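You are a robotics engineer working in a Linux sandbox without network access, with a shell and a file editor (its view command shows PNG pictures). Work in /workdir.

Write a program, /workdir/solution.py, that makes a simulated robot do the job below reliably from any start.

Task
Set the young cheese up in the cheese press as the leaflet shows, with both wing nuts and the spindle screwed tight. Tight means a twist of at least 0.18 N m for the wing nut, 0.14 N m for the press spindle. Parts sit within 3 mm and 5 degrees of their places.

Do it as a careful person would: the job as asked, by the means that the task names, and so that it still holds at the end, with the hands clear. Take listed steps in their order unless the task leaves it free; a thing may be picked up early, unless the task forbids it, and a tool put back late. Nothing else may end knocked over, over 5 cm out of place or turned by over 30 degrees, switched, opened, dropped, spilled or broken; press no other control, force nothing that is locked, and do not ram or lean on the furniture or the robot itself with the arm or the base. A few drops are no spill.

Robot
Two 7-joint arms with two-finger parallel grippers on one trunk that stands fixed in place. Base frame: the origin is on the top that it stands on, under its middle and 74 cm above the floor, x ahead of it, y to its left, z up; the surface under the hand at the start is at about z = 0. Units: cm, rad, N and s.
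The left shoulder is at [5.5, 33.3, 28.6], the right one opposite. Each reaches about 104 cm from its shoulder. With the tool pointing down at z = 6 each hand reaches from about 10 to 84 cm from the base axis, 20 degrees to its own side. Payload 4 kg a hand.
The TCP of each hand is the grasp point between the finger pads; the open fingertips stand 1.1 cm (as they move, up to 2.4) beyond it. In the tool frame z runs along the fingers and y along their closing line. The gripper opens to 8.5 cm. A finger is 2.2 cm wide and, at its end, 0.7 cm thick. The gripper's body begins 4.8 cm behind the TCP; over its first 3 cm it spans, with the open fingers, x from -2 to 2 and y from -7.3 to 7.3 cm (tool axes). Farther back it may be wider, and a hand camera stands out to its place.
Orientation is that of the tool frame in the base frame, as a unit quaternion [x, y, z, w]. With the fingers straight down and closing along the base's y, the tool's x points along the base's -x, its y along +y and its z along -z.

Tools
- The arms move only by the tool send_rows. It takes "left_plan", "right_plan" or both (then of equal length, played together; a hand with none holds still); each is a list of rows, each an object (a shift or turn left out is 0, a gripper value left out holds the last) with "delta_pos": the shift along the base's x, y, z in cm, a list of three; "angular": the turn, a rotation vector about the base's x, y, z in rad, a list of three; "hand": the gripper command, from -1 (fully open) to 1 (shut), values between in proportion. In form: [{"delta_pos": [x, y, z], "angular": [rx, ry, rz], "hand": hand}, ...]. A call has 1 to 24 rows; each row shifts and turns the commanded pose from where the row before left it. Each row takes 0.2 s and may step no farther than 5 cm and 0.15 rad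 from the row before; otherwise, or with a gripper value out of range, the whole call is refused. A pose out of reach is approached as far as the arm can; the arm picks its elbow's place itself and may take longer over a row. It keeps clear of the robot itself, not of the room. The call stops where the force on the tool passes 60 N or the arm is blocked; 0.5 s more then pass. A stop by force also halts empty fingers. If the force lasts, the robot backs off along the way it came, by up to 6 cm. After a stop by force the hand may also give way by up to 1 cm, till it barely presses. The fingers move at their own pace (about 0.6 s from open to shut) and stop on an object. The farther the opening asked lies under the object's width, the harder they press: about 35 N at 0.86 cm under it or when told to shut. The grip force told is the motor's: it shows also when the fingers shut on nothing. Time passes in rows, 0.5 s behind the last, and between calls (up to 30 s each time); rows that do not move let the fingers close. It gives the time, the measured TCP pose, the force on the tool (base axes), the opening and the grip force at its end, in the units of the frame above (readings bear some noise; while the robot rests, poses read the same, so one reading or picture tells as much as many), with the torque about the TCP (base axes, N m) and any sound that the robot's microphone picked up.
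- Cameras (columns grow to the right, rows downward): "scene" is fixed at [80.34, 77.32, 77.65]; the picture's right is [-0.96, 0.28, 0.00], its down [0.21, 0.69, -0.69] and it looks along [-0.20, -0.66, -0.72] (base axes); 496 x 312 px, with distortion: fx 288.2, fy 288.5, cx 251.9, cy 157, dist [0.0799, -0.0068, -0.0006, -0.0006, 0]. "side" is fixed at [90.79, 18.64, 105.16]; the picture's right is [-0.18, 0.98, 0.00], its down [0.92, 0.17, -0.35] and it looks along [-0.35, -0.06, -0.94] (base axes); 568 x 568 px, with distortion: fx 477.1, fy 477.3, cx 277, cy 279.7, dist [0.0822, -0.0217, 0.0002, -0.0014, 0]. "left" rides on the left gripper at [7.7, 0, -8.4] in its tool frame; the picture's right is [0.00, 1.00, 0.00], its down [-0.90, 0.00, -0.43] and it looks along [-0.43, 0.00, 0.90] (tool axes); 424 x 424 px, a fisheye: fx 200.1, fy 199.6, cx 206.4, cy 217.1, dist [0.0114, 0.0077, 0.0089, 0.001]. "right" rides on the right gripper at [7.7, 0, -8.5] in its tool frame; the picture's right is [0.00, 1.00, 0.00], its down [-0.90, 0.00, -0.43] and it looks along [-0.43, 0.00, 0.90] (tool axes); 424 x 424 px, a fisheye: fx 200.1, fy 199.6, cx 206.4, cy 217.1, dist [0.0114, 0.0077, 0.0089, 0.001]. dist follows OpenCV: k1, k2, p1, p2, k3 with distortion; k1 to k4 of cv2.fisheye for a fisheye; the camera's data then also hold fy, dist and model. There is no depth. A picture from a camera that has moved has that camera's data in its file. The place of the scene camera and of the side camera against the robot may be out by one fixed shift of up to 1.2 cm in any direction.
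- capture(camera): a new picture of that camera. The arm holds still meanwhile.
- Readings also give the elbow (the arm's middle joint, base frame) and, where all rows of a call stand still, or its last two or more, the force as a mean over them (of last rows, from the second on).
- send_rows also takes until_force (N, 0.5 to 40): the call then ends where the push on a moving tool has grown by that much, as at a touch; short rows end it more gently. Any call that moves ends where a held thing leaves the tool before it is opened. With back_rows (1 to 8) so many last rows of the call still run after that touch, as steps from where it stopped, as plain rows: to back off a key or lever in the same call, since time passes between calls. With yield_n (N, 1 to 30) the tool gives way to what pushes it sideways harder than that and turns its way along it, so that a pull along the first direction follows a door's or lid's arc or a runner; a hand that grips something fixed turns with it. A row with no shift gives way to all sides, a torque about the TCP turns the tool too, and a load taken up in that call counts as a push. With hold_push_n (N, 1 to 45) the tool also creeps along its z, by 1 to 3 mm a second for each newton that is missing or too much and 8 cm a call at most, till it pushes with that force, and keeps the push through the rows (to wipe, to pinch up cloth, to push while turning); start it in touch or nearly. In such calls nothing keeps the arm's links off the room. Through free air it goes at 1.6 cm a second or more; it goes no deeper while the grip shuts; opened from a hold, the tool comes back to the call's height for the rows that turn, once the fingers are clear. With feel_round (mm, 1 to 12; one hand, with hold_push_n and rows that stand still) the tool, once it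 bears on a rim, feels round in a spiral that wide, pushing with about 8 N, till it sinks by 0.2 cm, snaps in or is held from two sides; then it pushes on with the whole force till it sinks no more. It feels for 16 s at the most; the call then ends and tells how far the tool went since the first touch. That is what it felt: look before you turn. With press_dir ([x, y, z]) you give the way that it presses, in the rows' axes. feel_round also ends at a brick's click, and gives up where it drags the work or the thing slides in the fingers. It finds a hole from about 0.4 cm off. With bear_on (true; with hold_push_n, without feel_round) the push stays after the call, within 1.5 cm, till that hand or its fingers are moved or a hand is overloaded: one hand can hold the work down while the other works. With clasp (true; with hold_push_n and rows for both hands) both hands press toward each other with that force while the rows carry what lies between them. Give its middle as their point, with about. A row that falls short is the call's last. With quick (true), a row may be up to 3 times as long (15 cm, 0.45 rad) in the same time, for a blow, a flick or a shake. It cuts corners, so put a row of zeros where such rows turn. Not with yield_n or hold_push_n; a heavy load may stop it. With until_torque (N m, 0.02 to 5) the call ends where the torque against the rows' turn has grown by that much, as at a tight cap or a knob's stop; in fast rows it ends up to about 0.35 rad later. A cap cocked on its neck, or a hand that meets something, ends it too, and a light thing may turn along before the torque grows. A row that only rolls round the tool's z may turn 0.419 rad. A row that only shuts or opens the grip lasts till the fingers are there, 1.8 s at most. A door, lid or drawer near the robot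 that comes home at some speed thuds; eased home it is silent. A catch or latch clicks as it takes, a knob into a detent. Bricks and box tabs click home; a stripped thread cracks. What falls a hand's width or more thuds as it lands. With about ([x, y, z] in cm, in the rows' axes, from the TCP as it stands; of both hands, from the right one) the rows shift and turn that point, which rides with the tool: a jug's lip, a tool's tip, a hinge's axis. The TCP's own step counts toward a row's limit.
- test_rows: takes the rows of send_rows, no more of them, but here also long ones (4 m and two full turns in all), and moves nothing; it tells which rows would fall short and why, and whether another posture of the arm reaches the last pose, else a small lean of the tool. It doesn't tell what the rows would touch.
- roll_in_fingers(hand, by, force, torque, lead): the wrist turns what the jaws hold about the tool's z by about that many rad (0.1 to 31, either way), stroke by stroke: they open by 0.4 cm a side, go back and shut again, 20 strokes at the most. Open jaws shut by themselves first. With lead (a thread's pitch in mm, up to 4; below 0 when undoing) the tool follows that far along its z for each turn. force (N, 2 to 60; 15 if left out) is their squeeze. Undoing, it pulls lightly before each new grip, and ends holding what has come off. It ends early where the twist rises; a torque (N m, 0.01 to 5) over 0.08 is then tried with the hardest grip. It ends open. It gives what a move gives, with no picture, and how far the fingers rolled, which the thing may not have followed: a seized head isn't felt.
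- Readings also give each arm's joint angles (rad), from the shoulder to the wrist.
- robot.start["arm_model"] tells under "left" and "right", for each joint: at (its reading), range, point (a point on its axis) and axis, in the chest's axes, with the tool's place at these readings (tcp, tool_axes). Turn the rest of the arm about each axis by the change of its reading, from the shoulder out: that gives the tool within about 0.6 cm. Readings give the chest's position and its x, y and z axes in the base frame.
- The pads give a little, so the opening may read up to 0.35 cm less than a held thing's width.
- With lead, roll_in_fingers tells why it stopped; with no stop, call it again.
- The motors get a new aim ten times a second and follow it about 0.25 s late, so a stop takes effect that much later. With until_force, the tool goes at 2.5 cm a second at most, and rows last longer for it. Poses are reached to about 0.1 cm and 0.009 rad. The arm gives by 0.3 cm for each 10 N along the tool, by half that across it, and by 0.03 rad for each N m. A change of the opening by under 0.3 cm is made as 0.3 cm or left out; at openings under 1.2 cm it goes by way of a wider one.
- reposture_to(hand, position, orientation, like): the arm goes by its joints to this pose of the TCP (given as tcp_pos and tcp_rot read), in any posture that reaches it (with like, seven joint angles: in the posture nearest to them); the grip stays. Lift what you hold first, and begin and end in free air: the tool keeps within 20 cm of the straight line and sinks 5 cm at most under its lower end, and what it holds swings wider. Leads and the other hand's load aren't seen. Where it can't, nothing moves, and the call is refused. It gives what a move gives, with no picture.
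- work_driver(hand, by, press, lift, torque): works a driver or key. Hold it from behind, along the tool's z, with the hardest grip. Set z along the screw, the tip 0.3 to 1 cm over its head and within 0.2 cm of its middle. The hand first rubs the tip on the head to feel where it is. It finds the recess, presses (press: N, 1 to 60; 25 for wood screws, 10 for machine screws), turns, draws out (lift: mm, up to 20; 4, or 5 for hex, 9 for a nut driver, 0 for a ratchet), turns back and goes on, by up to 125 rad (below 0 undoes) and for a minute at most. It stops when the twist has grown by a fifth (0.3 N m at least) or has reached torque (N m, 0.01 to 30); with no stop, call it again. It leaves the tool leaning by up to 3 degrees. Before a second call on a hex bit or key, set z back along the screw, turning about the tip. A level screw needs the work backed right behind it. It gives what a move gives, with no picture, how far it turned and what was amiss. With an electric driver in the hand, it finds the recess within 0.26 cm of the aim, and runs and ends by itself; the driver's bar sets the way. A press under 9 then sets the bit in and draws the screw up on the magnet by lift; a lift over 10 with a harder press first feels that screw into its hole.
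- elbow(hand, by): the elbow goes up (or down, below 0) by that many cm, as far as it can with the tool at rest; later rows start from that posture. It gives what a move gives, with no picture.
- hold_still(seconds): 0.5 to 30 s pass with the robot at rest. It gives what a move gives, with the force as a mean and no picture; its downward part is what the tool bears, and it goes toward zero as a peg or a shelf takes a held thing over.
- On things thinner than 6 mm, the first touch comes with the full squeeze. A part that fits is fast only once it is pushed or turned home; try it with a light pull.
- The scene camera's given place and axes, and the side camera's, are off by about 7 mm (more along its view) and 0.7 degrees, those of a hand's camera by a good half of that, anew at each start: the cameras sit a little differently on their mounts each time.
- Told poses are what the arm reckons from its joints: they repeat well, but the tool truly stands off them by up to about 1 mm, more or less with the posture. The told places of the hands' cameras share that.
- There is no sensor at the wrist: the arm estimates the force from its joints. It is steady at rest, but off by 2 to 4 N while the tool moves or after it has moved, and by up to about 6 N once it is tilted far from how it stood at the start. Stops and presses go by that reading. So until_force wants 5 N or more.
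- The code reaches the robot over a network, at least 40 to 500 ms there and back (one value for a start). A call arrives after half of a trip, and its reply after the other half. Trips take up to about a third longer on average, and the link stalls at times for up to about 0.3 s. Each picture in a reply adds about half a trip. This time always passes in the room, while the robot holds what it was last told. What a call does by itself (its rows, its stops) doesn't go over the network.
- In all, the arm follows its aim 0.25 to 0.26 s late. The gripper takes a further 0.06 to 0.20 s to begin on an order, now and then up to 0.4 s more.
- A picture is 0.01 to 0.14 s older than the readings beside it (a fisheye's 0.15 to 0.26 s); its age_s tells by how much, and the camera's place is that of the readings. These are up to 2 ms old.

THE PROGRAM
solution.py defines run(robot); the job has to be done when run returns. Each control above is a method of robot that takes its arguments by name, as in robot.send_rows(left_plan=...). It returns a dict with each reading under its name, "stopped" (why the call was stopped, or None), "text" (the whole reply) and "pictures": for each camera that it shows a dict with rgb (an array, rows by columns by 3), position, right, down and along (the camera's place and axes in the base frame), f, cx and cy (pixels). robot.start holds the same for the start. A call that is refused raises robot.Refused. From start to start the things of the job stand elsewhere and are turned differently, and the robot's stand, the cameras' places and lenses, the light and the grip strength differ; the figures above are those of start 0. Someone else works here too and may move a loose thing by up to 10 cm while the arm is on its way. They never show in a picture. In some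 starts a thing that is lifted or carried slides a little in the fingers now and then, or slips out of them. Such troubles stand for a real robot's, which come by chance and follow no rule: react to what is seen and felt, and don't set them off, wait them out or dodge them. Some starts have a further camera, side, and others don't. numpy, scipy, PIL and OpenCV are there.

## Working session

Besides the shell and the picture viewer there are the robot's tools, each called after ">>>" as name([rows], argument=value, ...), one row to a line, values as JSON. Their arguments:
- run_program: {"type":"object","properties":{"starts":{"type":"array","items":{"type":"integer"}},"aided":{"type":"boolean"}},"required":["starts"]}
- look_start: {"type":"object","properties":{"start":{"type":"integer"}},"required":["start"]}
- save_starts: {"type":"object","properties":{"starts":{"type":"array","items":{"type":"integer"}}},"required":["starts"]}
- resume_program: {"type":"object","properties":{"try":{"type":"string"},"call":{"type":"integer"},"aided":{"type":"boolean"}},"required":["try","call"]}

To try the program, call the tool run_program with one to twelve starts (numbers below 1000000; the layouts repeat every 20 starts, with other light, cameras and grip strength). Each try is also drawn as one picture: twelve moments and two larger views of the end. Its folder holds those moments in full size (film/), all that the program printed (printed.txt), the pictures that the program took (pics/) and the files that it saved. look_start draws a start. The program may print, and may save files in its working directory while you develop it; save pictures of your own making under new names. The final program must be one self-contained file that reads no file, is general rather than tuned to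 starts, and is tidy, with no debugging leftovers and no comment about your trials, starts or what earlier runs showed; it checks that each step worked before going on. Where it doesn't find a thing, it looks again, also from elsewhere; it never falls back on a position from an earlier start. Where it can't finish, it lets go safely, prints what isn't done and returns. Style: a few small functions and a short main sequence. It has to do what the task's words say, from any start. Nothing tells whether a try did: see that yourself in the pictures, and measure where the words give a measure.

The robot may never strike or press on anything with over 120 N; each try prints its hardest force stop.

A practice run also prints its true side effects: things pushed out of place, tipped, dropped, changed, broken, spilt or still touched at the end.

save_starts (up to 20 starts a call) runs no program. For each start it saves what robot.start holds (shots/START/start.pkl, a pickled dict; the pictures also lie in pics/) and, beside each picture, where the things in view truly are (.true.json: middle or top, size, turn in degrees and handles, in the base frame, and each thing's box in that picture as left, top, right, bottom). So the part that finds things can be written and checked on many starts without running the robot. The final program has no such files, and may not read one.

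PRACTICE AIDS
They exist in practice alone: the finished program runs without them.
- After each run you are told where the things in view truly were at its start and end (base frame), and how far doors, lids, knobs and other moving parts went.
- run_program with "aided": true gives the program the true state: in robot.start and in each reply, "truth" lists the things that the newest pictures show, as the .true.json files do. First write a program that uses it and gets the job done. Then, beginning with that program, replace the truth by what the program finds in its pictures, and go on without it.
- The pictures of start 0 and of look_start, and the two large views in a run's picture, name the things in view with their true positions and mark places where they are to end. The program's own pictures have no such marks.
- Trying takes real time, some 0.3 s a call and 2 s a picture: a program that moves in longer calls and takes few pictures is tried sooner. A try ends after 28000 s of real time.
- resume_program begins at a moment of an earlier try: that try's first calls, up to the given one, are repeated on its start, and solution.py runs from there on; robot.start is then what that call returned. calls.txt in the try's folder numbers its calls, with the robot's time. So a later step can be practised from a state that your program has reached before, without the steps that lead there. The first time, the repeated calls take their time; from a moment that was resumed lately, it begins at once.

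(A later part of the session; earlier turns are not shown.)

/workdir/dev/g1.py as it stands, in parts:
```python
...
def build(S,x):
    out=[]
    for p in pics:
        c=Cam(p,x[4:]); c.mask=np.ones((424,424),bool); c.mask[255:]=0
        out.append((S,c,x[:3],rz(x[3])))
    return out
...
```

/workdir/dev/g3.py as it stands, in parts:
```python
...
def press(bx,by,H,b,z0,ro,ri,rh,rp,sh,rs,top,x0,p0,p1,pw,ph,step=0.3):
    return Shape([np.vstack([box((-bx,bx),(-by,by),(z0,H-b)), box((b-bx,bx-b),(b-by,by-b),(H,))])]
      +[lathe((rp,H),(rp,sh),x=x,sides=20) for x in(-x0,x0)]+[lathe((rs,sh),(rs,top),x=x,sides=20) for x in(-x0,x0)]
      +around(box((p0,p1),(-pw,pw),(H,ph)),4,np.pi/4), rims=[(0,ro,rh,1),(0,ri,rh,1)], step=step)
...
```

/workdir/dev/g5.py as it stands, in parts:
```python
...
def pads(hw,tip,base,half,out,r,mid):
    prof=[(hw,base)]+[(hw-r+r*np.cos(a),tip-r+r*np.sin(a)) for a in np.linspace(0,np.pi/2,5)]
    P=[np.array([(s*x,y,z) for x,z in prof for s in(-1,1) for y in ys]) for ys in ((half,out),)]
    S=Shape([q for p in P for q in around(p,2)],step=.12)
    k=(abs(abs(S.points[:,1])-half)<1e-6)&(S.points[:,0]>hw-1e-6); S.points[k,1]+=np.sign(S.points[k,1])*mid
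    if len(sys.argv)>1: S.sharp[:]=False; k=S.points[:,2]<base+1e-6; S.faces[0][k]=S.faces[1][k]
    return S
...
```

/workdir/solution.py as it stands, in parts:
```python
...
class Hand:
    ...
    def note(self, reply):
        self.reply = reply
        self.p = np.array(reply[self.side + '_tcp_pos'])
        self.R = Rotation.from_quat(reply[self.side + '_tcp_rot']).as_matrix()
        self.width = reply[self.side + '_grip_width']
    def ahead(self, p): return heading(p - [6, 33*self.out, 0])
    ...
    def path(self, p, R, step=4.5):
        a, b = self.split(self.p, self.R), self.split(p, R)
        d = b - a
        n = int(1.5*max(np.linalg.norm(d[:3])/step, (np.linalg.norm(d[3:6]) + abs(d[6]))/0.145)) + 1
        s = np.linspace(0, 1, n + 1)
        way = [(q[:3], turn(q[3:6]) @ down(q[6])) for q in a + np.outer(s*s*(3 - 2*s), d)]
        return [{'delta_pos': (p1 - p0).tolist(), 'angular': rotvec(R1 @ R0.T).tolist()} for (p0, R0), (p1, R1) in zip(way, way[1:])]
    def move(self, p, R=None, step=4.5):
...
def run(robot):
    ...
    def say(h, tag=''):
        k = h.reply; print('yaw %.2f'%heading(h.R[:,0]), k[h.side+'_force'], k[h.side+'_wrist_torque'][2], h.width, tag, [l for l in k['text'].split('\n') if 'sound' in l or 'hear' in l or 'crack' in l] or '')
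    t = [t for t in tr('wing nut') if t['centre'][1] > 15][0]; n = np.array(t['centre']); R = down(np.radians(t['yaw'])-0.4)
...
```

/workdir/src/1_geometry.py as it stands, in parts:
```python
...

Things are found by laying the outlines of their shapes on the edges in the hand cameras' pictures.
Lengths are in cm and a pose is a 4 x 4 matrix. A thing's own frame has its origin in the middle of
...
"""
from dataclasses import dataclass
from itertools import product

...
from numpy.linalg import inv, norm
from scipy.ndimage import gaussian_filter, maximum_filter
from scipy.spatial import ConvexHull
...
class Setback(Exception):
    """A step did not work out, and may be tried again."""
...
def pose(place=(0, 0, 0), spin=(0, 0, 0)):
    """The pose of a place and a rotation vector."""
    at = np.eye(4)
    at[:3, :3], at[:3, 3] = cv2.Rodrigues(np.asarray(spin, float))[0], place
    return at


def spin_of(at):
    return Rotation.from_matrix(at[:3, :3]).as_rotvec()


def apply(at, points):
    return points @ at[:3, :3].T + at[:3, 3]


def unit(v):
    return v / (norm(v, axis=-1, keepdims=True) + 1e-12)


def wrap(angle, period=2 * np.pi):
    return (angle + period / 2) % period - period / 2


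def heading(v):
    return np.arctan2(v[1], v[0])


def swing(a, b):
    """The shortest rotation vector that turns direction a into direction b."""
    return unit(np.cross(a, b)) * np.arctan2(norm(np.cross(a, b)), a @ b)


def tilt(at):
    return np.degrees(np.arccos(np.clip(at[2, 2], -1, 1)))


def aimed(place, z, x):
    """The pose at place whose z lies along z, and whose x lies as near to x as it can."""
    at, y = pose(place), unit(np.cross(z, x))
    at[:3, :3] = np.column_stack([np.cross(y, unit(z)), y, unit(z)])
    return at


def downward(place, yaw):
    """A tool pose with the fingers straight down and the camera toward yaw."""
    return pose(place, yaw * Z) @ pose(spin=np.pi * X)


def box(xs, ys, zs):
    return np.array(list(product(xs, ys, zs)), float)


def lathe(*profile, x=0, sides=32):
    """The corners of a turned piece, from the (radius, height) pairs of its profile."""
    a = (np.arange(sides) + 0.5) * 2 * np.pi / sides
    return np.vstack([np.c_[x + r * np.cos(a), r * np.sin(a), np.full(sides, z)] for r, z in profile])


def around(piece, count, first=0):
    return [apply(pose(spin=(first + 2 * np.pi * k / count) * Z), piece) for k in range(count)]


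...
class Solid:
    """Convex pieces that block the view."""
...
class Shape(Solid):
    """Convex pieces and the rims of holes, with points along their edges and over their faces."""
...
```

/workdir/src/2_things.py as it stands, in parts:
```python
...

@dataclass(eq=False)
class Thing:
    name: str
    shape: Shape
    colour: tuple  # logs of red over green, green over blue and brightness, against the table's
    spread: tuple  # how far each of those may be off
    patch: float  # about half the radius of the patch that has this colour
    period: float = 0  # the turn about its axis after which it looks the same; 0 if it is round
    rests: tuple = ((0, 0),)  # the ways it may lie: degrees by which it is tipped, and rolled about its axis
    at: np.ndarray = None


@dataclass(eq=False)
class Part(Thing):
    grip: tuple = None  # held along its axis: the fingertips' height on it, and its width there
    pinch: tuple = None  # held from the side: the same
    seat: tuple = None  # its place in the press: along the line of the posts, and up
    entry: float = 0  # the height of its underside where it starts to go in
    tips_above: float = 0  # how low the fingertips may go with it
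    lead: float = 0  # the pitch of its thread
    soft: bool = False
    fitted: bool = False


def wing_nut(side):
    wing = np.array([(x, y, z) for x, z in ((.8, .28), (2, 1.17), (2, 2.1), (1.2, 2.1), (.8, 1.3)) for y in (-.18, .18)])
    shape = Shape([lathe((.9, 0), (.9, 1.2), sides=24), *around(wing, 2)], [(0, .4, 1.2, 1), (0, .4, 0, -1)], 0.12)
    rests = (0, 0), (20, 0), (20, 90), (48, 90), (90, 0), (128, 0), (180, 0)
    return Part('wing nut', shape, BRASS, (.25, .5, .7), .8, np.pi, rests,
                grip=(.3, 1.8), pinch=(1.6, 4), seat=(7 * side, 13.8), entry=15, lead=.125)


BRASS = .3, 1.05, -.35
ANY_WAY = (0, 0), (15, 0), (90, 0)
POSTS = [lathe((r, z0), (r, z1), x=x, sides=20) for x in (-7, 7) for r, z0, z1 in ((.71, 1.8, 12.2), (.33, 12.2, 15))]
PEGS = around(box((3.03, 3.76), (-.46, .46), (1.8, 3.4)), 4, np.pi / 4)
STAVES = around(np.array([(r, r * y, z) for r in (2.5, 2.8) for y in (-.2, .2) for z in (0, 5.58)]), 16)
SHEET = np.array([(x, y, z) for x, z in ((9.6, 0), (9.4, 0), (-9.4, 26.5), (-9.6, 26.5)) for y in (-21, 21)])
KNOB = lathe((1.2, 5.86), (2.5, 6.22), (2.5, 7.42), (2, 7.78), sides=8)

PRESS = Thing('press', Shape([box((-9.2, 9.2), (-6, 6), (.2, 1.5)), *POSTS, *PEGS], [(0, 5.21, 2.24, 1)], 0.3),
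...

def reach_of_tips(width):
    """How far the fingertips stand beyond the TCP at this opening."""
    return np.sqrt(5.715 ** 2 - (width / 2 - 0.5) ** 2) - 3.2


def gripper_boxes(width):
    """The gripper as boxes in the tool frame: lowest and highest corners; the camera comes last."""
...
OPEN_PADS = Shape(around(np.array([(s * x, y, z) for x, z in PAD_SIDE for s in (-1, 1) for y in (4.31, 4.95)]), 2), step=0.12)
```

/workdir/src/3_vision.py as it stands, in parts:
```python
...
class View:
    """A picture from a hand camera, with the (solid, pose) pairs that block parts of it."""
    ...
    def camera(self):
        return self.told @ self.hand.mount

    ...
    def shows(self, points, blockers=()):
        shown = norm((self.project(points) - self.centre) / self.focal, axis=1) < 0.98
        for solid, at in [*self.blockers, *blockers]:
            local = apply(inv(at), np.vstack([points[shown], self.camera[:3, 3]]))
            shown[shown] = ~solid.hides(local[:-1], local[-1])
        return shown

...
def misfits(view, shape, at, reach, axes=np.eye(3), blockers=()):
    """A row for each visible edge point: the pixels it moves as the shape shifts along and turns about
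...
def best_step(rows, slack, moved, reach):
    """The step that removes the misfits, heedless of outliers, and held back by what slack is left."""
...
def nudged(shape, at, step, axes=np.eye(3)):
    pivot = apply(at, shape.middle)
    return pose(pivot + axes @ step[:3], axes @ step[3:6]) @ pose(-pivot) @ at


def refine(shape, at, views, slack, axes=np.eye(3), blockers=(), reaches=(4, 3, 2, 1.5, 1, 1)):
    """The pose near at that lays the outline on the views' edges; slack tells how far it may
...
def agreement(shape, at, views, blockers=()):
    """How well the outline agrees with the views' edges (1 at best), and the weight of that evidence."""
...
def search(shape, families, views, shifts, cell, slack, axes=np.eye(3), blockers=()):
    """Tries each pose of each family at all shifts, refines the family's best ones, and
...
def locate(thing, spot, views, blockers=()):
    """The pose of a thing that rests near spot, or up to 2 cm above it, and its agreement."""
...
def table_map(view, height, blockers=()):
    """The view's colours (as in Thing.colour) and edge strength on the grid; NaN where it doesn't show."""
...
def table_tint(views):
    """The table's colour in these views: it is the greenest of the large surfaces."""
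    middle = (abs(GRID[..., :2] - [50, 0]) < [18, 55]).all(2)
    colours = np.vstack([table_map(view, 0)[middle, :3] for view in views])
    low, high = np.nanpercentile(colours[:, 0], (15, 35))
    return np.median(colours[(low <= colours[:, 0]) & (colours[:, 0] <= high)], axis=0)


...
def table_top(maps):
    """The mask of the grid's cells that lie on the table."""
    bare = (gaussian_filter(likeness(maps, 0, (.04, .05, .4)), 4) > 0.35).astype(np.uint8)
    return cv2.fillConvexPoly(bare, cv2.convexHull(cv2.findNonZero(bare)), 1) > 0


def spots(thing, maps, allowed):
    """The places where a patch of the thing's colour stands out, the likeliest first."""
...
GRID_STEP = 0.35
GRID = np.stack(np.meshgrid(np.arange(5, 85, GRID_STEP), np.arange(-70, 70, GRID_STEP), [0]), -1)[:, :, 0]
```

```bash
cd /workdir && python3 - <<'EOF'
p='src/2_things.py'; s=open(p).read()
a=s.index('@dataclass(eq=False)\nclass Thing'); b=s.index('def reach_of_tips')
new='''@dataclass(eq=False)
class Thing:
    name: str
    shape: Shape
    colour: tuple  # logs of red over green, green over blue and brightness, against the table's
    spread: tuple  # how far each of those may be off
    patch: float  # about half the radius of the patch that has this colour
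    sure: float  # the agreement with a picture's edges from which on it counts as seen
    period: float = 0  # the turn about its axis after which it looks the same; 0 if it is round
    rests: tuple = ((0, 0),)  # the ways it may lie: degrees by which it is tipped, and rolled about its axis
    at: np.ndarray = None

    @property
    def middle(self):
        return apply(self.at, self.shape.middle)

    @property
    def underside(self):
        return apply(self.at, self.shape.corners)[:, 2].min()


@dataclass(eq=False)
class Part(Thing):
    grip: tuple = None  # held along its axis: the fingertips' height on it, and its width there
    pinch: tuple = None  # held from the side: the height of the fingers' middle, and its width there
    squeeze: float = 9  # how far under its width the fingers are told to go
    guide: Thing = None  # what it goes into or onto
    seat: tuple = None  # its place in the press: along the line of the posts, and up
    entry: float = 0  # the height of its underside where it starts to go in
    tips_above: float = 0  # how low the fingertips may go with it
    lead: float = 0  # the pitch of its thread, which takes TURNS turns
    tight: bool = False
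    fitted: bool = False


def wing_nut(side):
    wing = np.array([(x, y, z) for x, z in ((.8, .28), (2, 1.17), (2, 2.1), (1.2, 2.1), (.8, 1.3)) for y in (-.18, .18)])
    shape = Shape([lathe((.9, 0), (.9, 1.2), sides=24), *around(wing, 2)], [(0, .4, 1.2, 1), (0, .4, 0, -1)], 0.12)
    rests = (0, 0), (20, 0), (20, 90), (48, 90), (90, 0), (128, 0), (180, 0)
    return Part('wing nut', shape, BRASS, (.25, .5, .7), .8, .45, np.pi, rests,
                grip=(.35, 1.8), pinch=(1.6, 4), guide=PRESS, seat=(7 * side, 13.8), entry=15, lead=.125)


TURNS = 6
BRASS = .3, 1.05, -.35
ANY_WAY = (0, 0), (15, 0), (90, 0)
POSTS = [lathe((r, z0), (r, z1), x=x, sides=20) for x in (-7, 7) for r, z0, z1 in ((.71, 1.8, 12.2), (.33, 12.2, 15))]
PEGS = around(box((3.03, 3.76), (-.46, .46), (1.8, 3.4)), 4, np.pi / 4)
STAVES = around(np.array([(r, r * y, z) for r in (2.5, 2.8) for y in (-.2, .2) for z in (0, 5.58)]), 16)
SHEET = np.array([(x, y, z) for x, z in ((9.6, 0), (9.4, 0), (-9.4, 26.5), (-9.6, 26.5)) for y in (-21, 21)])
BAR = [box((-7, 7), (-1.1, 1.1), (0, 1.6)), lathe((1.6, 0), (1.6, 1.6)), *around(lathe((1.4, 0), (1.4, 1.6), x=7), 2)]
KNOB = lathe((1.2, 5.86), (2.5, 6.22), (2.5, 7.42), (2, 7.78), sides=8)

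PRESS = Thing('press', Shape([box((-9.2, 9.2), (-6, 6), (.2, 1.5)), *POSTS, *PEGS], [(0, 5.21, 2.24, 1)], 0.3),
              (-.35, -.37, -.5), (.2, .2, .6), 4, .45, np.pi)
LEAFLET = Thing('leaflet', Shape([SHEET], step=1), (.08, -.08, .05), (.05, .06, .3), 8, .65, 2 * np.pi)
DISC = Part('draining disc', Shape([lathe((2.9, 0), (2.9, .8))]),
            (.16, .27, -.05), (.08, .15, .3), 1.5, .82, rests=ANY_WAY[:2],
            grip=(.3, 5.8), pinch=(.4, 5.8), guide=PRESS, seat=(0, 1.8), entry=3.4, tips_above=3.5)
MOULD = Part('mould', Shape([lathe((2.9, 0), (2.9, 5.6))], [(0, 2.52, 5.6, 1), (0, 2.52, 0, -1)], walls=STAVES),
             (.08, -.06, -.15), (.05, .06, .4), 1.5, .72, rests=ANY_WAY,
             grip=(3.2, 5.8), pinch=(2.2, 5.8), squeeze=.35, guide=PRESS, seat=(0, 2.6), entry=3.4)
CHEESE = Part('cheese', Shape([lathe((2.15, 0), (2.4, .25), (2.4, 4.15), (2.15, 4.4))]),
              (.09, .4, 0), (.06, .25, .3), 1.4, .78, rests=ANY_WAY,
              grip=(3, 4.8), pinch=(1.8, 4.8), squeeze=.25, guide=MOULD, seat=(0, 2.6), entry=8.2, tips_above=8.5)
FOLLOWER = Part('follower', Shape([lathe((2.45, 0), (2.45, 1.2)), lathe((1.17, 1.2), (1.17, 3.9))], [(0, .8, 3.9, 1)]),
                (.25, .65, -.2), (.12, .3, .4), 1.3, .7, rests=(*ANY_WAY[:2], (115, 0), (180, 0)),
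                grip=(1.8, 2.35), pinch=(.6, 4.9), guide=MOULD, seat=(0, 7), entry=8.2)
CROSSBAR = Part('crossbar', Shape(BAR, [(-7, .45, 1.6, 1), (0, .55, 1.6, 1), (7, .45, 1.6, 1)]),
                BRASS, (.25, .5, .7), 1, .52, np.pi,
                grip=(.3, 3.2), guide=PRESS, seat=(0, 12.2), entry=15)
NUTS = wing_nut(-1), wing_nut(1)
SPINDLE = Part('spindle', Shape([KNOB, lathe((.39, 0), (.39, 5.86), sides=20)], step=0.15),
               (1.1, .1, -1.1), (.35, .3, .7), 1.4, .56, np.pi / 4, ((0, 0), (73, 0), (90, 0), (90, 22.5), (180, 0)),
               grip=(5.9, 4.62), pinch=(3.8, .85), guide=CROSSBAR, seat=(0, 10.45), entry=13.8, lead=.15)
PARTS = DISC, MOULD, CHEESE, FOLLOWER, CROSSBAR, *NUTS, SPINDLE
THINGS = PRESS, LEAFLET, CROSSBAR, DISC, CHEESE, FOLLOWER, SPINDLE, MOULD, *NUTS  # the easiest to tell first


'''
s=s[:a]+new+s[b:]
open(p,'w').write(s)
EOF
cat > src/4_hand.py <<'EOF'


# ---------------------------------------------------------------- the hands

def obstacles(but):
    return np.vstack([GRID[0, 0]] + [apply(t.at, t.shape.cloud) for t in THINGS if t.at is not None and t is not but])


def headroom(start, end, but):
    """The height above which the way from start to end is clear."""
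    points, way = obstacles(but), (end - start)[:2]
    offsets = points[:, :2] - start[:2]
    along = np.clip(offsets @ way / (way @ way + 1e-6), 0, 1)
    return points[norm(offsets - along[:, None] * way, axis=1) < 11, 2].max(initial=8.5) + 1.5


def clearance(tool, opening, points):
    """The least gap between the gripper and the points, or the boards, as it comes in to a pose."""
    boxes = gripper_boxes(opening)
    near = apply(inv(tool), points[norm(points - tool[:3, 3], axis=1) < 35])
    local = np.vstack([near + back * Z for back in (0, 4, 8)] + [99 * Z])[:, None]
    gaps = np.maximum(boxes[:, 0] - local, local - boxes[:, 1]).clip(0)
    return min(norm(gaps, axis=2).min(), min(apply(tool, box(*b.T))[:, 2].min() for b in boxes[4:]) - 1)


class Hand:
    """An arm with its gripper and camera, and the part that it holds."""

    def __init__(self, robot, side):
        self.robot, self.side, self.outward = robot, side, 1 if side == 'left' else -1
        self.mount, self.tint = np.eye(4), np.zeros(3)  # the camera's error of place, and its colour cast
        self.part, self.hold = None, None  # hold is the part's pose in the tool frame
        self.berth = downward([46, 42 * self.outward, 30], 0)
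        self.note(robot.start)

    def note(self, reply):
        place, turn, self.width, torque = (reply[f'{self.side}_{key}'] for key in
                                           ('tcp_pos', 'tcp_rot', 'grip_width', 'wrist_torque'))
        self.tool, self.twist = pose(place, Rotation.from_quat(turn).as_rotvec()), torque[2]
        if self.part:
            self.part.at = self.tool @ self.hold

    def send(self, rows, **options):
        """Plays the rows, and tells whether a push or twist that was asked for ended them."""
        for first in range(0, len(rows), 24):
            reply = self.robot.send_rows(**{self.side + '_plan': rows[first:first + 24]}, **options)
            self.note(reply)
            stopped = reply['stopped']
            if stopped and 'asked' in stopped:
                return True
            if stopped and 'left the tool' in stopped:
                self.part = None
            if stopped:
                raise Setback(stopped)
        return False

    def ahead(self, place):
        """The yaw at which the wrist is in the middle of its range."""
        return heading(place - [6, 33 * self.outward, 0])

    def split(self, tool):
        """A tool pose as seven numbers: its place, its lean, and its yaw counted from ahead."""
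        lean = swing(-Z, tool[:3, 2])
        return np.r_[tool[:3, 3], lean, wrap(heading((pose(spin=-lean) @ tool)[:, 0]) - self.ahead(tool[:3, 3]))]

    def move(self, target, step=4.5, **options):
        """Goes straight to a pose, easing in and out, with rows no longer than step."""
        start = self.split(self.tool)
        way = self.split(target) - start
        count = int(1.5 * max(norm(way[:3]) / step, (norm(way[3:6]) + abs(way[6]) + norm(way[:2]) / 30) / 0.145)) + 1
        s = np.linspace(0, 1, count + 1)
        poses = [pose(q[:3], q[3:6]) @ downward(0 * Z, q[6] + self.ahead(q[:3]))
                 for q in start + np.outer(s * s * (3 - 2 * s), way)]
        touched = self.send([row(b[:3, 3] - a[:3, 3], spin_of(b @ inv(a))) for a, b in zip(poses, poses[1:])] + [{}], **options)
        if not touched and norm((self.tool - target)[:3, 3]) > 1:
            raise Setback(f'the {self.side} arm fell short of {target[:3, 3].round()}')
        return touched

    def settle(self, target):
        """Goes to a pose as exactly as the arm can."""
        for _ in range(4):
            if norm((self.tool - target)[:3, 3]) > 0.025:
                self.move(target, 1)
        dev('settle', self.tool[:3, 3] - target[:3, 3], spin_of(self.tool @ inv(target)) * 57)  #dev

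    def hang(self, tool):
        """How far the gripper or its load reaches below the TCP at this pose."""
        corners = [box(*b.T) for b in gripper_boxes(self.width)]
        load = [apply(self.hold, self.part.shape.corners)] if self.part else []
        return -(np.vstack(corners + load) @ tool[2, :3]).min()

    def above(self, tool, start=None):
        """The pose, lifted till it is clear of all that stands near it, or on the way from start."""
        start = tool if start is None else start
        level = headroom(start[:3, 3], tool[:3, 3], self.part) + max(self.hang(start), self.hang(tool))
        return pose(max(level - tool[2, 3], 0) * Z) @ tool

    def travel(self, target):
        """Goes up, across and down to a pose."""
        for waypoint in self.above(self.tool, target), self.above(target, self.tool), target:
            if not np.allclose(waypoint, self.tool, atol=0.15):
                self.move(waypoint)

    def untwist(self):
        """Goes to its berth with the elbow up and the wrist in the middle of its range."""
        self.send([row((30 - self.tool[2, 3]) / 12 * Z)] * 12)
        for ahead in 0, 6, -4:
            with suppress(self.robot.Refused):
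                return self.note(self.robot.reposture_to(
                    hand=self.side, position=list(self.berth[:3, 3] + ahead * X), orientation=[1, 0, 0, 0],
                    like=[0, .25, 0, 1.6, 0, 1.29, 0]))
        raise Setback(f'the {self.side} arm cannot take its working posture')

    def fingers(self, opening):
        self.send([{'hand': float(np.clip(1 - opening / 4.25, -1, 1))}, {}])

    def close_on(self, part, width):
        asked = max(width - part.squeeze, 0)
        self.fingers(asked)
        dev('closed', part.name, self.width)  #dev
        if not max(asked + 0.08, width - 0.5) < self.width < width + 0.6:
            raise Setback(f'the fingers read {self.width} cm on the {part.name}')
        self.part, self.hold = part, inv(self.tool) @ part.at

    def let_go(self):
        """Opens the fingers a little and draws them back."""
        self.part = None
        self.fingers(self.width + 1)
        self.move(self.tool @ pose(-6 * Z), 1.5)

    def look(self):
        self.note(self.robot.hold_still(seconds=0.5))
        picture = self.robot.capture(camera=self.side)['pictures'][self.side]
        return View(self, picture, [(Solid([box(*b.T) for b in gripper_boxes(self.width)[:-1]]), self.tool)])

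    def look_down(self, place, turn, back=0):
        """A view from above a place, with the camera turned from ahead and the hand drawn back from it."""
        self.travel(self.above(downward(place, self.ahead(place) + turn) @ pose(-back * X)))
        return self.look()


def row(shift=(0, 0, 0), spin=(0, 0, 0)):
    return {'delta_pos': [float(v) for v in shift], 'angular': [float(v) for v in spin]}
EOF
cat > src/5_finding.py <<'EOF'


# ---------------------------------------------------------------- finding things

def blockers(but):
    return [(t.shape, t.at) for t in THINGS if t.at is not None and t is not but]


def table_maps(views, height):
    return np.array([table_map(view, height, [(LEAFLET.shape, LEAFLET.at)] * (LEAFLET.at is not None)) for view in views])


def free_cells(but):
    """The grid's cells on the table where no other thing is known to be."""
    taken = np.zeros(GRID.shape[:2], np.uint8)
    for shape, at in blockers(but):
        if shape is not PRESS.shape:
            cells = (apply(at, shape.corners) - GRID[0, 0])[:, :2] / GRID_STEP
            cv2.fillConvexPoly(taken, cv2.convexHull(cells.astype(np.int32)), 1)
    return TABLE & (maximum_filter(taken, 7) == 0)


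def guesses(thing, views, maps):
    """Poses that a thing may have, with their agreement: first near its last place, then where its colour shows."""
    places = list(spots(thing, maps, free_cells(thing))[:7])
    if thing.at is not None:
        places.insert(0, np.r_[thing.middle[:2], max(thing.underside - 0.8, 0)])
    for spot in places:
        showing = [view for view in views if view.shows(spot[None] + 2 * Z)[0]]
        if showing:
            nearest = sorted(showing, key=lambda view: norm(view.camera[:3, 3] - spot))[:4]
            yield locate(thing, spot, nearest, blockers(thing))


def sight(thing, views, maps, ruled_out=()):
    """The first sure guess at a thing's pose, else the best fair one that isn't ruled out, else None."""
    best = None, 0.7 * thing.sure
    for at, fit in guesses(thing, views, maps):
        dev('  guess', thing.name, at[:3, 3], round(tilt(at)), round(fit, 2))  #dev
        if fit >= thing.sure:
            return at, fit
        if fit > best[1] and all(norm(apply(at, thing.shape.middle) - place) > 3 for place in ruled_out):
            best = at, fit
    return best


def recheck(thing, views, slack):
    """A thing's pose and agreement, supposing that it has hardly moved."""
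    at = refine(thing.shape, thing.at, views, slack, blockers=blockers(thing))
    fit = agreement(thing.shape, at, views, blockers(thing))[0]
    dev('  recheck', thing.name, at[:3, 3] - thing.at[:3, 3], round(tilt(at), 1), round(fit, 2))  #dev
    return at, fit


def follow_press(views):
    """Brings the pose of the press, and of all that is fitted in it, up to date."""
    at, fit = recheck(PRESS, views, (.5, .5, .1, 0, 0, .05))
    if fit < PRESS.sure:
        at, fit = sight(PRESS, views, table_maps(views, 2))
    if fit < PRESS.sure:
        raise Setback('the press is not where it was')
    if at[:3, 0] @ PRESS.at[:3, 0] < 0:
        at = at @ pose(spin=np.pi * Z)
    for part in PARTS:
        if part.fitted:
            part.at = at @ inv(PRESS.at) @ part.at
    PRESS.at = at


def survey(hands, attempt):
    """Views of the whole table, from other places at each attempt."""
    views = []
    for hand, other in hands, hands[::-1]:
        other.travel(other.berth)
        hand.fingers(8.5)
        x, wide = ((50, 0), (60, 6), (43, -6))[attempt % 3]
        own = [hand.look_down(np.array([x, (y + wide) * hand.outward, 26]), turn)
               for y, turn in ((42, -1), (42, 1), (18, 1), (18, -1))]
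        hand.tint = hand.tint + table_tint(own)
        hand.travel(hand.berth)
        views += own
    TABLE[table_top(table_maps(views, 2)) & (GRID[..., 0] > 20)] = True
    return views


def calibrate(hand):
    """Finds how the camera sits on the hand, from views of the press and of the hand's own pads."""
    shots = []
    for turn, height, back in (1.4, 26, 0), (0, 28, 5), (-1.4, 26, 0), (-.7, 19, 2), (.7, 19, 2):
        view = hand.look_down(PRESS.at[:3, 3] + height * Z, turn, back)
        shots.append((view, copy(view), hand.tool))
        shots[-1][1].blockers = []
    hand.travel(hand.berth)
    at, moved, hand.mount = PRESS.at, np.zeros(12), np.eye(4)
    for stage, reach in enumerate((5, 4, 3, 2, 3, 2, 1.5, 1, 1)):
        rows = [misfits(view, PRESS.shape, at, reach) for view, _, _ in shots]
        if stage > 3:
            rows += [misfits(bare, OPEN_PADS, tool, reach) * np.repeat([0, 1], [6, 8]) for _, bare, tool in shots]
        step = best_step(np.vstack(rows), [1, 1, 0, 0, 0, .1] + [.5] * 3 + [.01] * 3, moved, reach)
        at, moved, hand.mount = nudged(PRESS.shape, at, step), moved + step, hand.mount @ pose(step[6:9], step[9:])
    views = [view for view, _, _ in shots]
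    dev('mount', hand.side, hand.mount[:3, 3], spin_of(hand.mount) * 57, at[:3, 3], round(agreement(PRESS.shape, at, views)[0], 2))  #dev
    if agreement(PRESS.shape, at, views)[0] < 0.6:
        raise Setback(f'the views of the {hand.side} camera do not agree on the press')
    PRESS.at = at
    return views[:3]


def take_stock(views, ruled_out=()):
    """Finds the rough poses of all parts that are still loose."""
    loose = [thing for thing in THINGS if isinstance(thing, Part) and not thing.fitted]
    for part in loose:
        part.at = None
    maps = table_maps(views, 2)
    for part in loose:
        part.at = sight(part, views, maps, ruled_out)[0]


def get_bearings(hands):
    """Finds the press, the cameras' true places, the leaflet and the parts."""
    for attempt in range(4):
        try:
            views = survey(hands, attempt)
            PRESS.at = sight(PRESS, views, table_maps(views, 2))[0]
            if PRESS.at is None:
                raise Setback('the press is not to be seen')
            views += calibrate(hands[0]) + calibrate(hands[1])
        except Setback as setback:
            print('Looking again:', setback)
            continue
        spot = spots(LEAFLET, table_maps(views, 13), GRID[..., 0] < PRESS.at[0, 3])[0]
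        for _ in range(3):
            spot = (at := locate(LEAFLET, spot, views)[0])[:3, 3]
        LEAFLET.at = at
        dev('leaflet', at[:3, 3], heading(at[:, 0]) * 57, agreement(LEAFLET.shape, at, views))  #dev
        return take_stock(views)
    raise Setback('the press was not found')


def hand_for(hands, place):
    """The hand that is to work at a place; the other one makes room."""
    side = place[1] - PRESS.at[1, 3]
    hand, other = sorted(hands, key=lambda h: -h.outward * side if abs(side) > 9 else norm(h.tool[:3, 3] - place))
    other.travel(other.berth)
    return hand


def find(hands, part):
    """Looks at a part from close by till its pose is sure; returns the hand and its views."""
    ruled_out, surveys = [], 0
    for _ in range(9):
        if part.at is None:
            surveys += 1
            views = survey(hands, surveys)
            follow_press(views)
            take_stock(views, ruled_out)
            continue
        place = part.middle
        hand = hand_for(hands, place)
        hand.fingers(8.5)
        turns = (-2, 0, 2) if hand.split(hand.tool)[6] < 0 else (2, 0, -2)
        views = [hand.look_down(place + 7 * Z, turn) for turn in turns]
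        if norm((place - PRESS.at[:3, 3])[:2]) < 9:
            follow_press(views)
            at, fit = recheck(part, views, (.3, .3, .3, .1, .1, .3))
            if fit > 0.7 * part.sure:
                part.at = at
                return hand, views
        ruled_out.append(place)
        part.at, fit = sight(part, views, table_maps(views, 2), ruled_out)
        if fit >= part.sure and norm((part.middle - place)[:2]) < 3:
            return hand, views
    raise Setback(f'the {part.name} was not found')
EOF
cat > src/6_handling.py <<'EOF'


# ---------------------------------------------------------------- handling the parts

def axial_grips(part):
    """The tool poses that hold a part along its axis."""
    tips, width = part.grip
    rolls = np.arange(0, 2 * np.pi - 0.01, part.period or np.pi / 12)
    return [part.at @ downward((tips + reach_of_tips(width)) * Z, roll) for roll in rolls]


def side_grips(part):
    """The tool poses that hold a fallen part from above, and leave its top free for the other hand."""
    height, width = part.pinch
    place, axis = apply(part.at, height * Z), part.at[:3, 2]
    if part in NUTS:
        closings = [part.at[:3, 0]]
    elif tilt(part.at) < 160:
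        closings = [unit(np.cross(Z, axis))]
    else:
        closings = [part.at[:3, :2] @ [np.cos(a), np.sin(a)] for a in np.arange(0, np.pi, np.pi / 8)]
    grips = []
    for y in closings + [-y for y in closings]:
        z = unit(-Z + y * y[2] + axis * max(axis[2], 0))
        depth = min(1, place[2] - part.underside - 0.15)
        grips.append(aimed(place + z * (depth - reach_of_tips(width)), z, np.cross(y, z)))
    return grips


def roomiest(hand, part, tools, opening, yaw=0):
    """Of these tool poses, one with room for the gripper, level fingers and a yaw near the given one."""
    points, ranked = obstacles(part), []
    for tool in tools:
        room, turn = clearance(tool, opening, points), hand.split(tool)[6]
        if room > 0.15 and abs(turn) < 2.5:
            ranked.append((min(room, 1.5) - 0.15 * abs(turn - yaw) - 2 * abs(tool[2, 1]), room, tool))
    if not ranked:
        raise Setback(f'there is no room for the gripper at the {part.name}')
    dev('roomiest', part.name, max(ranked, key=lambda r: r[0])[1], hand.split(max(ranked, key=lambda r: r[0])[2]))  #dev
    return max(ranked, key=lambda r: r[0])[2]


def take(hand, part, views, grip, width):
    """Closes in on a part, making sure on the way that it is still there, and grips it."""
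    tool_on_part = inv(part.at) @ grip
    hand.fingers(width + 1.4)
    hand.travel(hand.above(grip @ pose(-5 * Z)))
    for back in 5, 0:
        if hand.move(part.at @ tool_on_part @ pose(-back * Z), 1, until_force=9):
            raise Setback(f'the hand met something on its way to the {part.name}')
        views = views + [hand.look()]
        part.at = recheck(part, views, (.2, .2, .2, .05, .05, .05))[0]
        dev('  last view', round(agreement(part.shape, part.at, views[-1:], blockers(part))[0], 2))  #dev
        if agreement(part.shape, part.at, views[-1:], blockers(part))[0] < 0.55 * part.sure:
            raise Setback(f'the {part.name} has moved')
    hand.close_on(part, width)


def check_hold(hand, view):
    """Sees how the part sits in the fingers now."""
    part, axes = hand.part, hand.tool[:3, :3]
    at = refine(part.shape, part.at, [view], (.01, .05, .1, .02, .02, .05), axes)
    fit = agreement(part.shape, at, [view])[0]
    pitches = [nudged(part.shape, part.at, np.r_[0, 0, 0, 0, pitch, 0], axes) for pitch in np.arange(-.6, .61, .1)]
    shifts = box(np.arange(-.8, .81, .1), [0], np.arange(-.8, 2, .1)) @ axes.T
    slid, slid_fit = search(part.shape, [pitches], [view], shifts, 0.1, (.2, .05, .2, .02, .1, .05), axes)
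    for name, a, f in ('  held', at, fit), ('  slid', slid, slid_fit):  #dev
        dev(name, (apply(a, part.shape.middle) - part.middle) @ axes, spin_of(a @ inv(part.at)) @ axes * 57, round(f, 2))  #dev
    if slid_fit > fit + 0.12:
        at, fit = slid, slid_fit
    if fit < 0.5 * part.sure:
        raise Setback(f'the {part.name} is not to be seen in the fingers')
    part.at, hand.hold = at, inv(hand.tool) @ at


def hand_over(giver, taker):
    """Passes a part that is held from the side to the other hand, which takes it along its axis."""
    part, axis = giver.part, giver.hold[:3, 2]
    lean = np.arctan2(abs(axis[0]), -axis[2]) / 2
    z, x = np.array([[0, -np.sin(lean), -np.cos(lean)], [0, -np.cos(lean), np.sin(lean)]]) * [1, giver.outward, 1]
    giver.travel(giver.above(aimed([52, 25 * giver.outward, 17 + 7 * lean], z, np.copysign(1, axis[0]) * x)))
    views = [giver.look()]
    check_hold(giver, views[0])
    grip = max(axial_grips(part), key=lambda tool: tool[0, 0])
    taker.fingers(8.5)
    taker.travel(grip @ pose(-10 * Z))
    holder = (Solid([box(*b.T) for b in gripper_boxes(giver.width)]), giver.tool)
    tool_on_part = inv(part.at) @ grip
    for back in 5, 0:
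        if taker.move(part.at @ tool_on_part @ pose(-back * Z), 1, until_force=12):
            raise Setback(f'the hands met at the {part.name}')
        if back:
            taker.fingers(part.grip[1] + 1.4)
        views.append(taker.look())
        views[-1].blockers.append(holder)
        part.at = recheck(part, views, (.3, .3, .3, .1, .1, .1))[0]
        giver.hold = inv(giver.tool) @ part.at
    taker.close_on(part, part.grip[1])
    giver.let_go()
    giver.move(giver.berth)
    part.at = taker.tool @ taker.hold


def fetch(hands, hand, part, views):
    """Picks a part up; returns the hand that then holds it along its axis."""
    if part in (MOULD, CHEESE, DISC) and tilt(part.at) > 90:
        part.at = nudged(part.shape, part.at, np.r_[0, 0, 0, np.pi * part.at[:3, 0]])
    fallen = tilt(part.at) > 58
    grips, width = (side_grips(part), part.pinch[1]) if fallen else (axial_grips(part), part.grip[1])
    take(hand, part, views, roomiest(hand, part, grips, width + 1.4), width)
    hand.move(pose(3 * Z) @ hand.tool, 1)
    if fallen:
        other = hands[hand is hands[0]]
        hand_over(hand, other)
        return other
    return hand


def seat_of(part, height):
    """The pose of a part's place in the press, with its underside at the given height."""
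    seat = PRESS.at @ pose([part.seat[0], 0, height])
    if part.guide is not PRESS:
        seat[:2, 3] = part.guide.middle[:2]
    return seat


def take_aim(hand, part):
    """Sees where the press, the guide and the held part are."""
    view = hand.look()
    check_hold(hand, view)
    follow_press([view])
    if part.guide is not PRESS:
        part.guide.at = recheck(part.guide, [view], (.1, .1, 0, 0, 0, .005))[0]


def insert(hand, part):
    """Sets the held part into its place in the press, or onto its thread, and lets go."""
    tips = inv(hand.hold)[2, 3] - reach_of_tips(hand.width)
    depth = max(part.seat[1] + TURNS * part.lead, part.tips_above - tips)
    yaws = np.arange(0, 2 * np.pi, np.pi if part is CROSSBAR else np.pi / 12)
    tools = [seat_of(part, depth) @ pose(spin=yaw * Z) @ inv(hand.hold) for yaw in yaws]
    tool = roomiest(hand, part, tools, hand.width + 1, 1.5 if part.lead else 0)
    turned = inv(seat_of(part, depth)) @ tool @ hand.hold

    def goal(height):
        return seat_of(part, height) @ turned @ inv(hand.hold)

    hand.travel(hand.above(goal(part.entry + 3)))
    for attempt in range(4):
        for height in 2.5, 0.6:
            take_aim(hand, part)
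            hand.move(goal(part.entry + height), 2)
        take_aim(hand, part)
        hand.settle(goal(part.entry + 0.3))
        depth = max(part.seat[1] + TURNS * part.lead, part.tips_above - inv(hand.hold)[2, 3] + reach_of_tips(hand.width))
        touched = hand.move(goal(depth - 0.3 * bool(part.lead)), 0.25, until_force=6)
        dev('inserted', part.name, attempt, touched, round(part.at[2, 3] - PRESS.at[2, 3] - depth, 2))  #dev
        if part.at[2, 3] < PRESS.at[2, 3] + depth + 0.22:
            if part.lead:
                hand.send([row(spin=-np.pi / 16 * Z)] * 16, hold_push_n=4, until_torque=0.4,
                          about=[*(part.at - hand.tool)[:2, 3], 0])
            hand.let_go()
            part.at[2, 3] = PRESS.at[2, 3] + part.seat[1] + TURNS * part.lead
            return
        hand.move(pose((part.entry + 2.5 - part.at[2, 3]) * Z) @ hand.tool, 1)
    raise Setback(f'the {part.name} would not go in')


def wind_on(hand, slack):
    """Turns on in small steps; tells whether the twist grows to well over what counts as tight."""
    for step in range(24):
        hand.send([row(spin=-0.04 * Z)])
        dev('    twist', round(hand.twist - slack, 2), end='')  #dev
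        if hand.twist - slack > 0.55:
            return True
        if step > 3 and hand.twist - slack < 0.1:
            break
    return False


def tighten(hand, part, views):
    """Screws a part that is on its thread down, half a turn at a time, till it is tight."""
    part.at = pose(part.middle, swing(part.at[:3, 2], Z)) @ pose(-part.middle) @ part.at
    take(hand, part, views, roomiest(hand, part, axial_grips(part), part.grip[1] + 1.4), part.grip[1])
    place, hand.part = hand.tool[:3, 3].copy(), None
    lowest = place[2] - part.at[2, 3] + PRESS.at[2, 3] + part.seat[1]
    for stroke in range(4 * TURNS):
        slack, turn = hand.twist, hand.split(hand.tool)[6] + np.pi / 2
        count = max(1, round(turn * 16 / np.pi))
        place[2] = max(place[2] - part.lead * turn / (2 * np.pi), lowest)
        stroke_rows = [row((place - hand.tool[:3, 3]) * Z / count, -turn / count * Z)] * count
        stopped = hand.send(stroke_rows, until_torque=0.3)
        dev('  stroke', stroke, hand.tool[:3, 3] - place, round(slack, 2), round(hand.twist, 2), hand.width, stopped)  #dev
        if stopped and wind_on(hand, slack):
            part.tight = True
            break
        if hand.split(hand.tool)[6] < -1:
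            hand.send([{'hand': 1 - (2 * part.shape.corners[:, 0].max() + 1.4) / 4.25}, {}] + [row(spin=np.pi / 8 * Z)] * 8
                      + [row(place - hand.tool[:3, 3]), {}, {'hand': 1}, {}])
    part.at = hand.tool @ hand.hold
    hand.let_go()
EOF
cat > src/7_job.py <<'EOF'


# ---------------------------------------------------------------- the job

def in_place(part, play):
    """Whether a part is in its place in the press, or no more than play above it."""
    off = apply(inv(seat_of(part, part.seat[1])), part.middle) - part.shape.middle
    dev('in place?', part.name, off, round(tilt(part.at), 1))  #dev
    return norm(off[:2]) < 0.35 and -0.35 < off[2] < 0.3 + play and tilt(part.at) < 8 + 8 * play


def recover(hand):
    """Sets down what the hand holds, on a free spot of the table, and draws the hand back."""
    with suppress(Setback):
        if hand.part:
            free = GRID[minimum_filter(free_cells(hand.part), 55) & (hand.outward * GRID[..., 1] > 20) & (GRID[..., 0] > 38)]
            spot = free[norm(free - hand.part.middle, axis=1).argmin()]
            hand.travel(hand.above(pose((spot - hand.part.middle) * [1, 1, 0]) @ hand.tool))
            hand.move(pose(-hand.part.underside * Z) @ hand.tool, 0.5, until_force=5)
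    with suppress(Setback):
        hand.let_go()


def install(hands, part):
    """Looks at a part and does what it still needs, till it is seen to be in its place."""
    for _ in range(9):
        try:
            hand, views = find(hands, part)
            if in_place(part, 0) and (part.tight or not part.lead):
                part.fitted = True
                return
            if part.lead and in_place(part, TURNS * part.lead):
                tighten(hand, part, views)
            else:
                insert(fetch(hands, hand, part, views), part)
        except Setback as setback:
            print(f'Trying the {part.name} again: {setback}')
            for hand in hands:
                recover(hand)
    raise Setback(f'the {part.name} could not be fitted')


def run(robot):
    hands = [Hand(robot, 'left'), Hand(robot, 'right')]
    try:
        for hand in hands:
            hand.untwist()
        get_bearings(hands)
        for part in PARTS:
            install(hands, part)
        print('The cheese is set up in the press.')
    except Setback as setback:
        print(f'Gave up: {setback}. Not done:', ', '.join(part.name for part in PARTS if not part.fitted))
    for hand in hands:
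        with suppress(Setback):
            hand.travel(hand.berth)
EOF
python3 - <<'EOF'
p='src/1_geometry.py'; s=open(p).read()
s=s.replace("from dataclasses import dataclass\n","from contextlib import suppress\nfrom copy import copy\nfrom dataclasses import dataclass\n").replace("import gaussian_filter, maximum_filter","import gaussian_filter, maximum_filter, minimum_filter")
open(p,'w').write(s)
p='src/3_vision.py'; s=open(p).read()
s=s.rstrip('\n')+"\nTABLE = np.zeros(GRID.shape[:2], bool)  # the cells that have been seen to lie on the table\n"
open(p,'w').write(s)
EOF
cat > dev/footer.py <<'EOF'


# ================================================================ dev only
import pickle, time
np.set_printoptions(suppress=True, linewidth=170, precision=2)
_rec = {'calls': [], 'shots': 0, 't': 0}
def dev(*a, **k): print(*[round(float(x), 2) if isinstance(x, (float, np.floating)) else x for x in a], **k)
class _Proxy:
    def __init__(s, robot): s._r = robot; s.Refused = robot.Refused; s.start = robot.start
    def __getattr__(s, name):
        def call(**k):
            try: r = getattr(s._r, name)(**k)
            except s.Refused as e: _rec['calls'].append((name, k, str(e))); print('REFUSED', name, e); raise
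            q = dict(r); q['pictures'] = {c: {a: b for a, b in p.items() if a != 'rgb'} for c, p in r.get('pictures', {}).items()}
            _rec['calls'].append((name, k, q))
            if name == 'capture': _rec['shots'] += 1; print('[%d/%d]' % (len(_rec['calls']), _rec['shots']), end='')
            for l in r['text'].split('\n'):
                if 'sound' in l or 'hear' in l or 'felt' in l or 'feel' in l: print('TEXT', l[:200])
            if r.get('stopped') and 'asked' not in r['stopped']: print('STOP', len(_rec['calls']), r['stopped'][:110])
            return r
        return call
_run = run
def run(robot):
    import sys, io, traceback
    out, log, t0 = sys.stdout, io.StringIO(), time.time()
    sys.stdout = log
    try: _run(_Proxy(robot))
    except Exception: traceback.print_exc(file=log); print('CRASH')
    finally:
        sys.stdout = out
        open('dev.txt', 'w').write(log.getvalue())
        pickle.dump({'start': {k: v for k, v in robot.start.items() if k != 'pictures'}, 'calls': _rec['calls']}, open('log.pkl', 'wb'))
        for l in log.getvalue().split('\n'):
            l = l.split(']')[-1] if l.startswith('[') and 'Trying' in l else l
            if any(w in l for w in ('Trying', 'Gave up', 'set up', 'CRASH', 'Error', 'Looking')): print(l[:130])
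        print('calls', len(_rec['calls']), 'shots', _rec['shots'], 'real %.0f' % (time.time() - t0))
EOF
cat > build.py <<'EOF'
import glob, sys
s = ''.join(open(f).read() for f in sorted(glob.glob('src/*.py')))
if 'final' in sys.argv: s = ''.join(l for l in s.splitlines(True) if not l.rstrip().endswith('#dev'))
else: s += open('dev/footer.py').read()
open('solution.py', 'w').write(s); compile(s, 'solution.py', 'exec'); print(len(s.splitlines()), 'lines')
EOF
python3 build.py
```

```text
1071 lines
```

>>> run_program(starts=[0], aided=true)

```text
start 0: the program ran to its end; ended at 2603 s after 960 calls; force stops 0; side effects: press mould on the floor; picture: runs/020_start0/film.png
truly, at the start (base frame, cm): cheese press middle [44.3, 12.9, 7.5], turned -97.0 degrees; draining disc middle [60.3, -13.8, 2.0], turned 86.0 degrees; cheese mould middle [69.7, -11.5, 3.3], turned -109.0 degrees; young cheese middle [48.6, -9.5, 3.0], turned -32.0 degrees; wooden follower middle [40.5, -23.0, 2.8], turned 67.0 degrees; crossbar middle [61.4, 37.6, 1.6], turned -86.0 degrees; press spindle middle [47.5, 46.1, 3.3], turned -72.0 degrees; wing nut middle [52.9, 29.5, 1.9], turned 43.0 degrees; wing nut middle [58.3, 52.0, 1.9], turned -108.0 degrees; mould parts board middle [52.4, -19.3, 0.8], turned 86.0 degrees; spindle parts board middle [52.1, 39.6, 1.9], turned 87.0 degrees; cheese press leaflet middle [24.8, 7.6, 13.3], turned 92.0 degrees
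truly, at the end (base frame, cm): cheese press middle [44.3, 12.9, 7.5], turned -97.0 degrees; draining disc middle [44.3, 12.9, 2.2], turned 109.0 degrees; cheese mould middle [86.4, -11.2, -70.9], turned -112.0 degrees; young cheese middle [43.4, -13.7, 3.0], turned -32.0 degrees; wooden follower middle [40.5, -23.0, 2.8], turned 67.0 degrees; crossbar middle [61.4, 37.6, 1.6], turned -86.0 degrees; press spindle middle [47.5, 46.1, 3.3], turned -72.0 degrees; wing nut middle [52.9, 29.5, 1.9], turned 43.0 degrees; wing nut middle [58.3, 52.0, 1.9], turned -108.0 degrees; spindle parts board middle [52.1, 39.6, 1.9], turned 87.0 degrees; kitchen door lever middle [22.9, -69.4, 28.1], turned to -0.0 degrees (shut 0.0, open 40.0); mould parts board middle [52.4, -19.3, 0.8], turned 86.0 degrees
truly, parts that move: kitchen door lever turns from 0 (shut) to 40 (open) degrees: -0 at the start, -0 to -0 on the way, -0 at the end
Trying the mould again: the right arm fell short of [ 71. -12.  10.]
Trying the mould again: the right arm fell short of [ 70. -12.  22.]
Trying the mould again: the right arm fell short of [ 70. -12.  14.]
Trying the mould again: the mould was not found
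Trying the mould again: the mould was not found
Trying the mould again: the mould was not found
Trying the mould again: the left arm fell short of [75. 10. 18.]
Trying the mould again: the mould was not found
Trying the mould again: the mould was not found
Gave up: the mould could not be fitted. Not done: mould, cheese, follower, crossbar, wing nut, wing nut, spindle
calls 960 shots 242 real 2606
```

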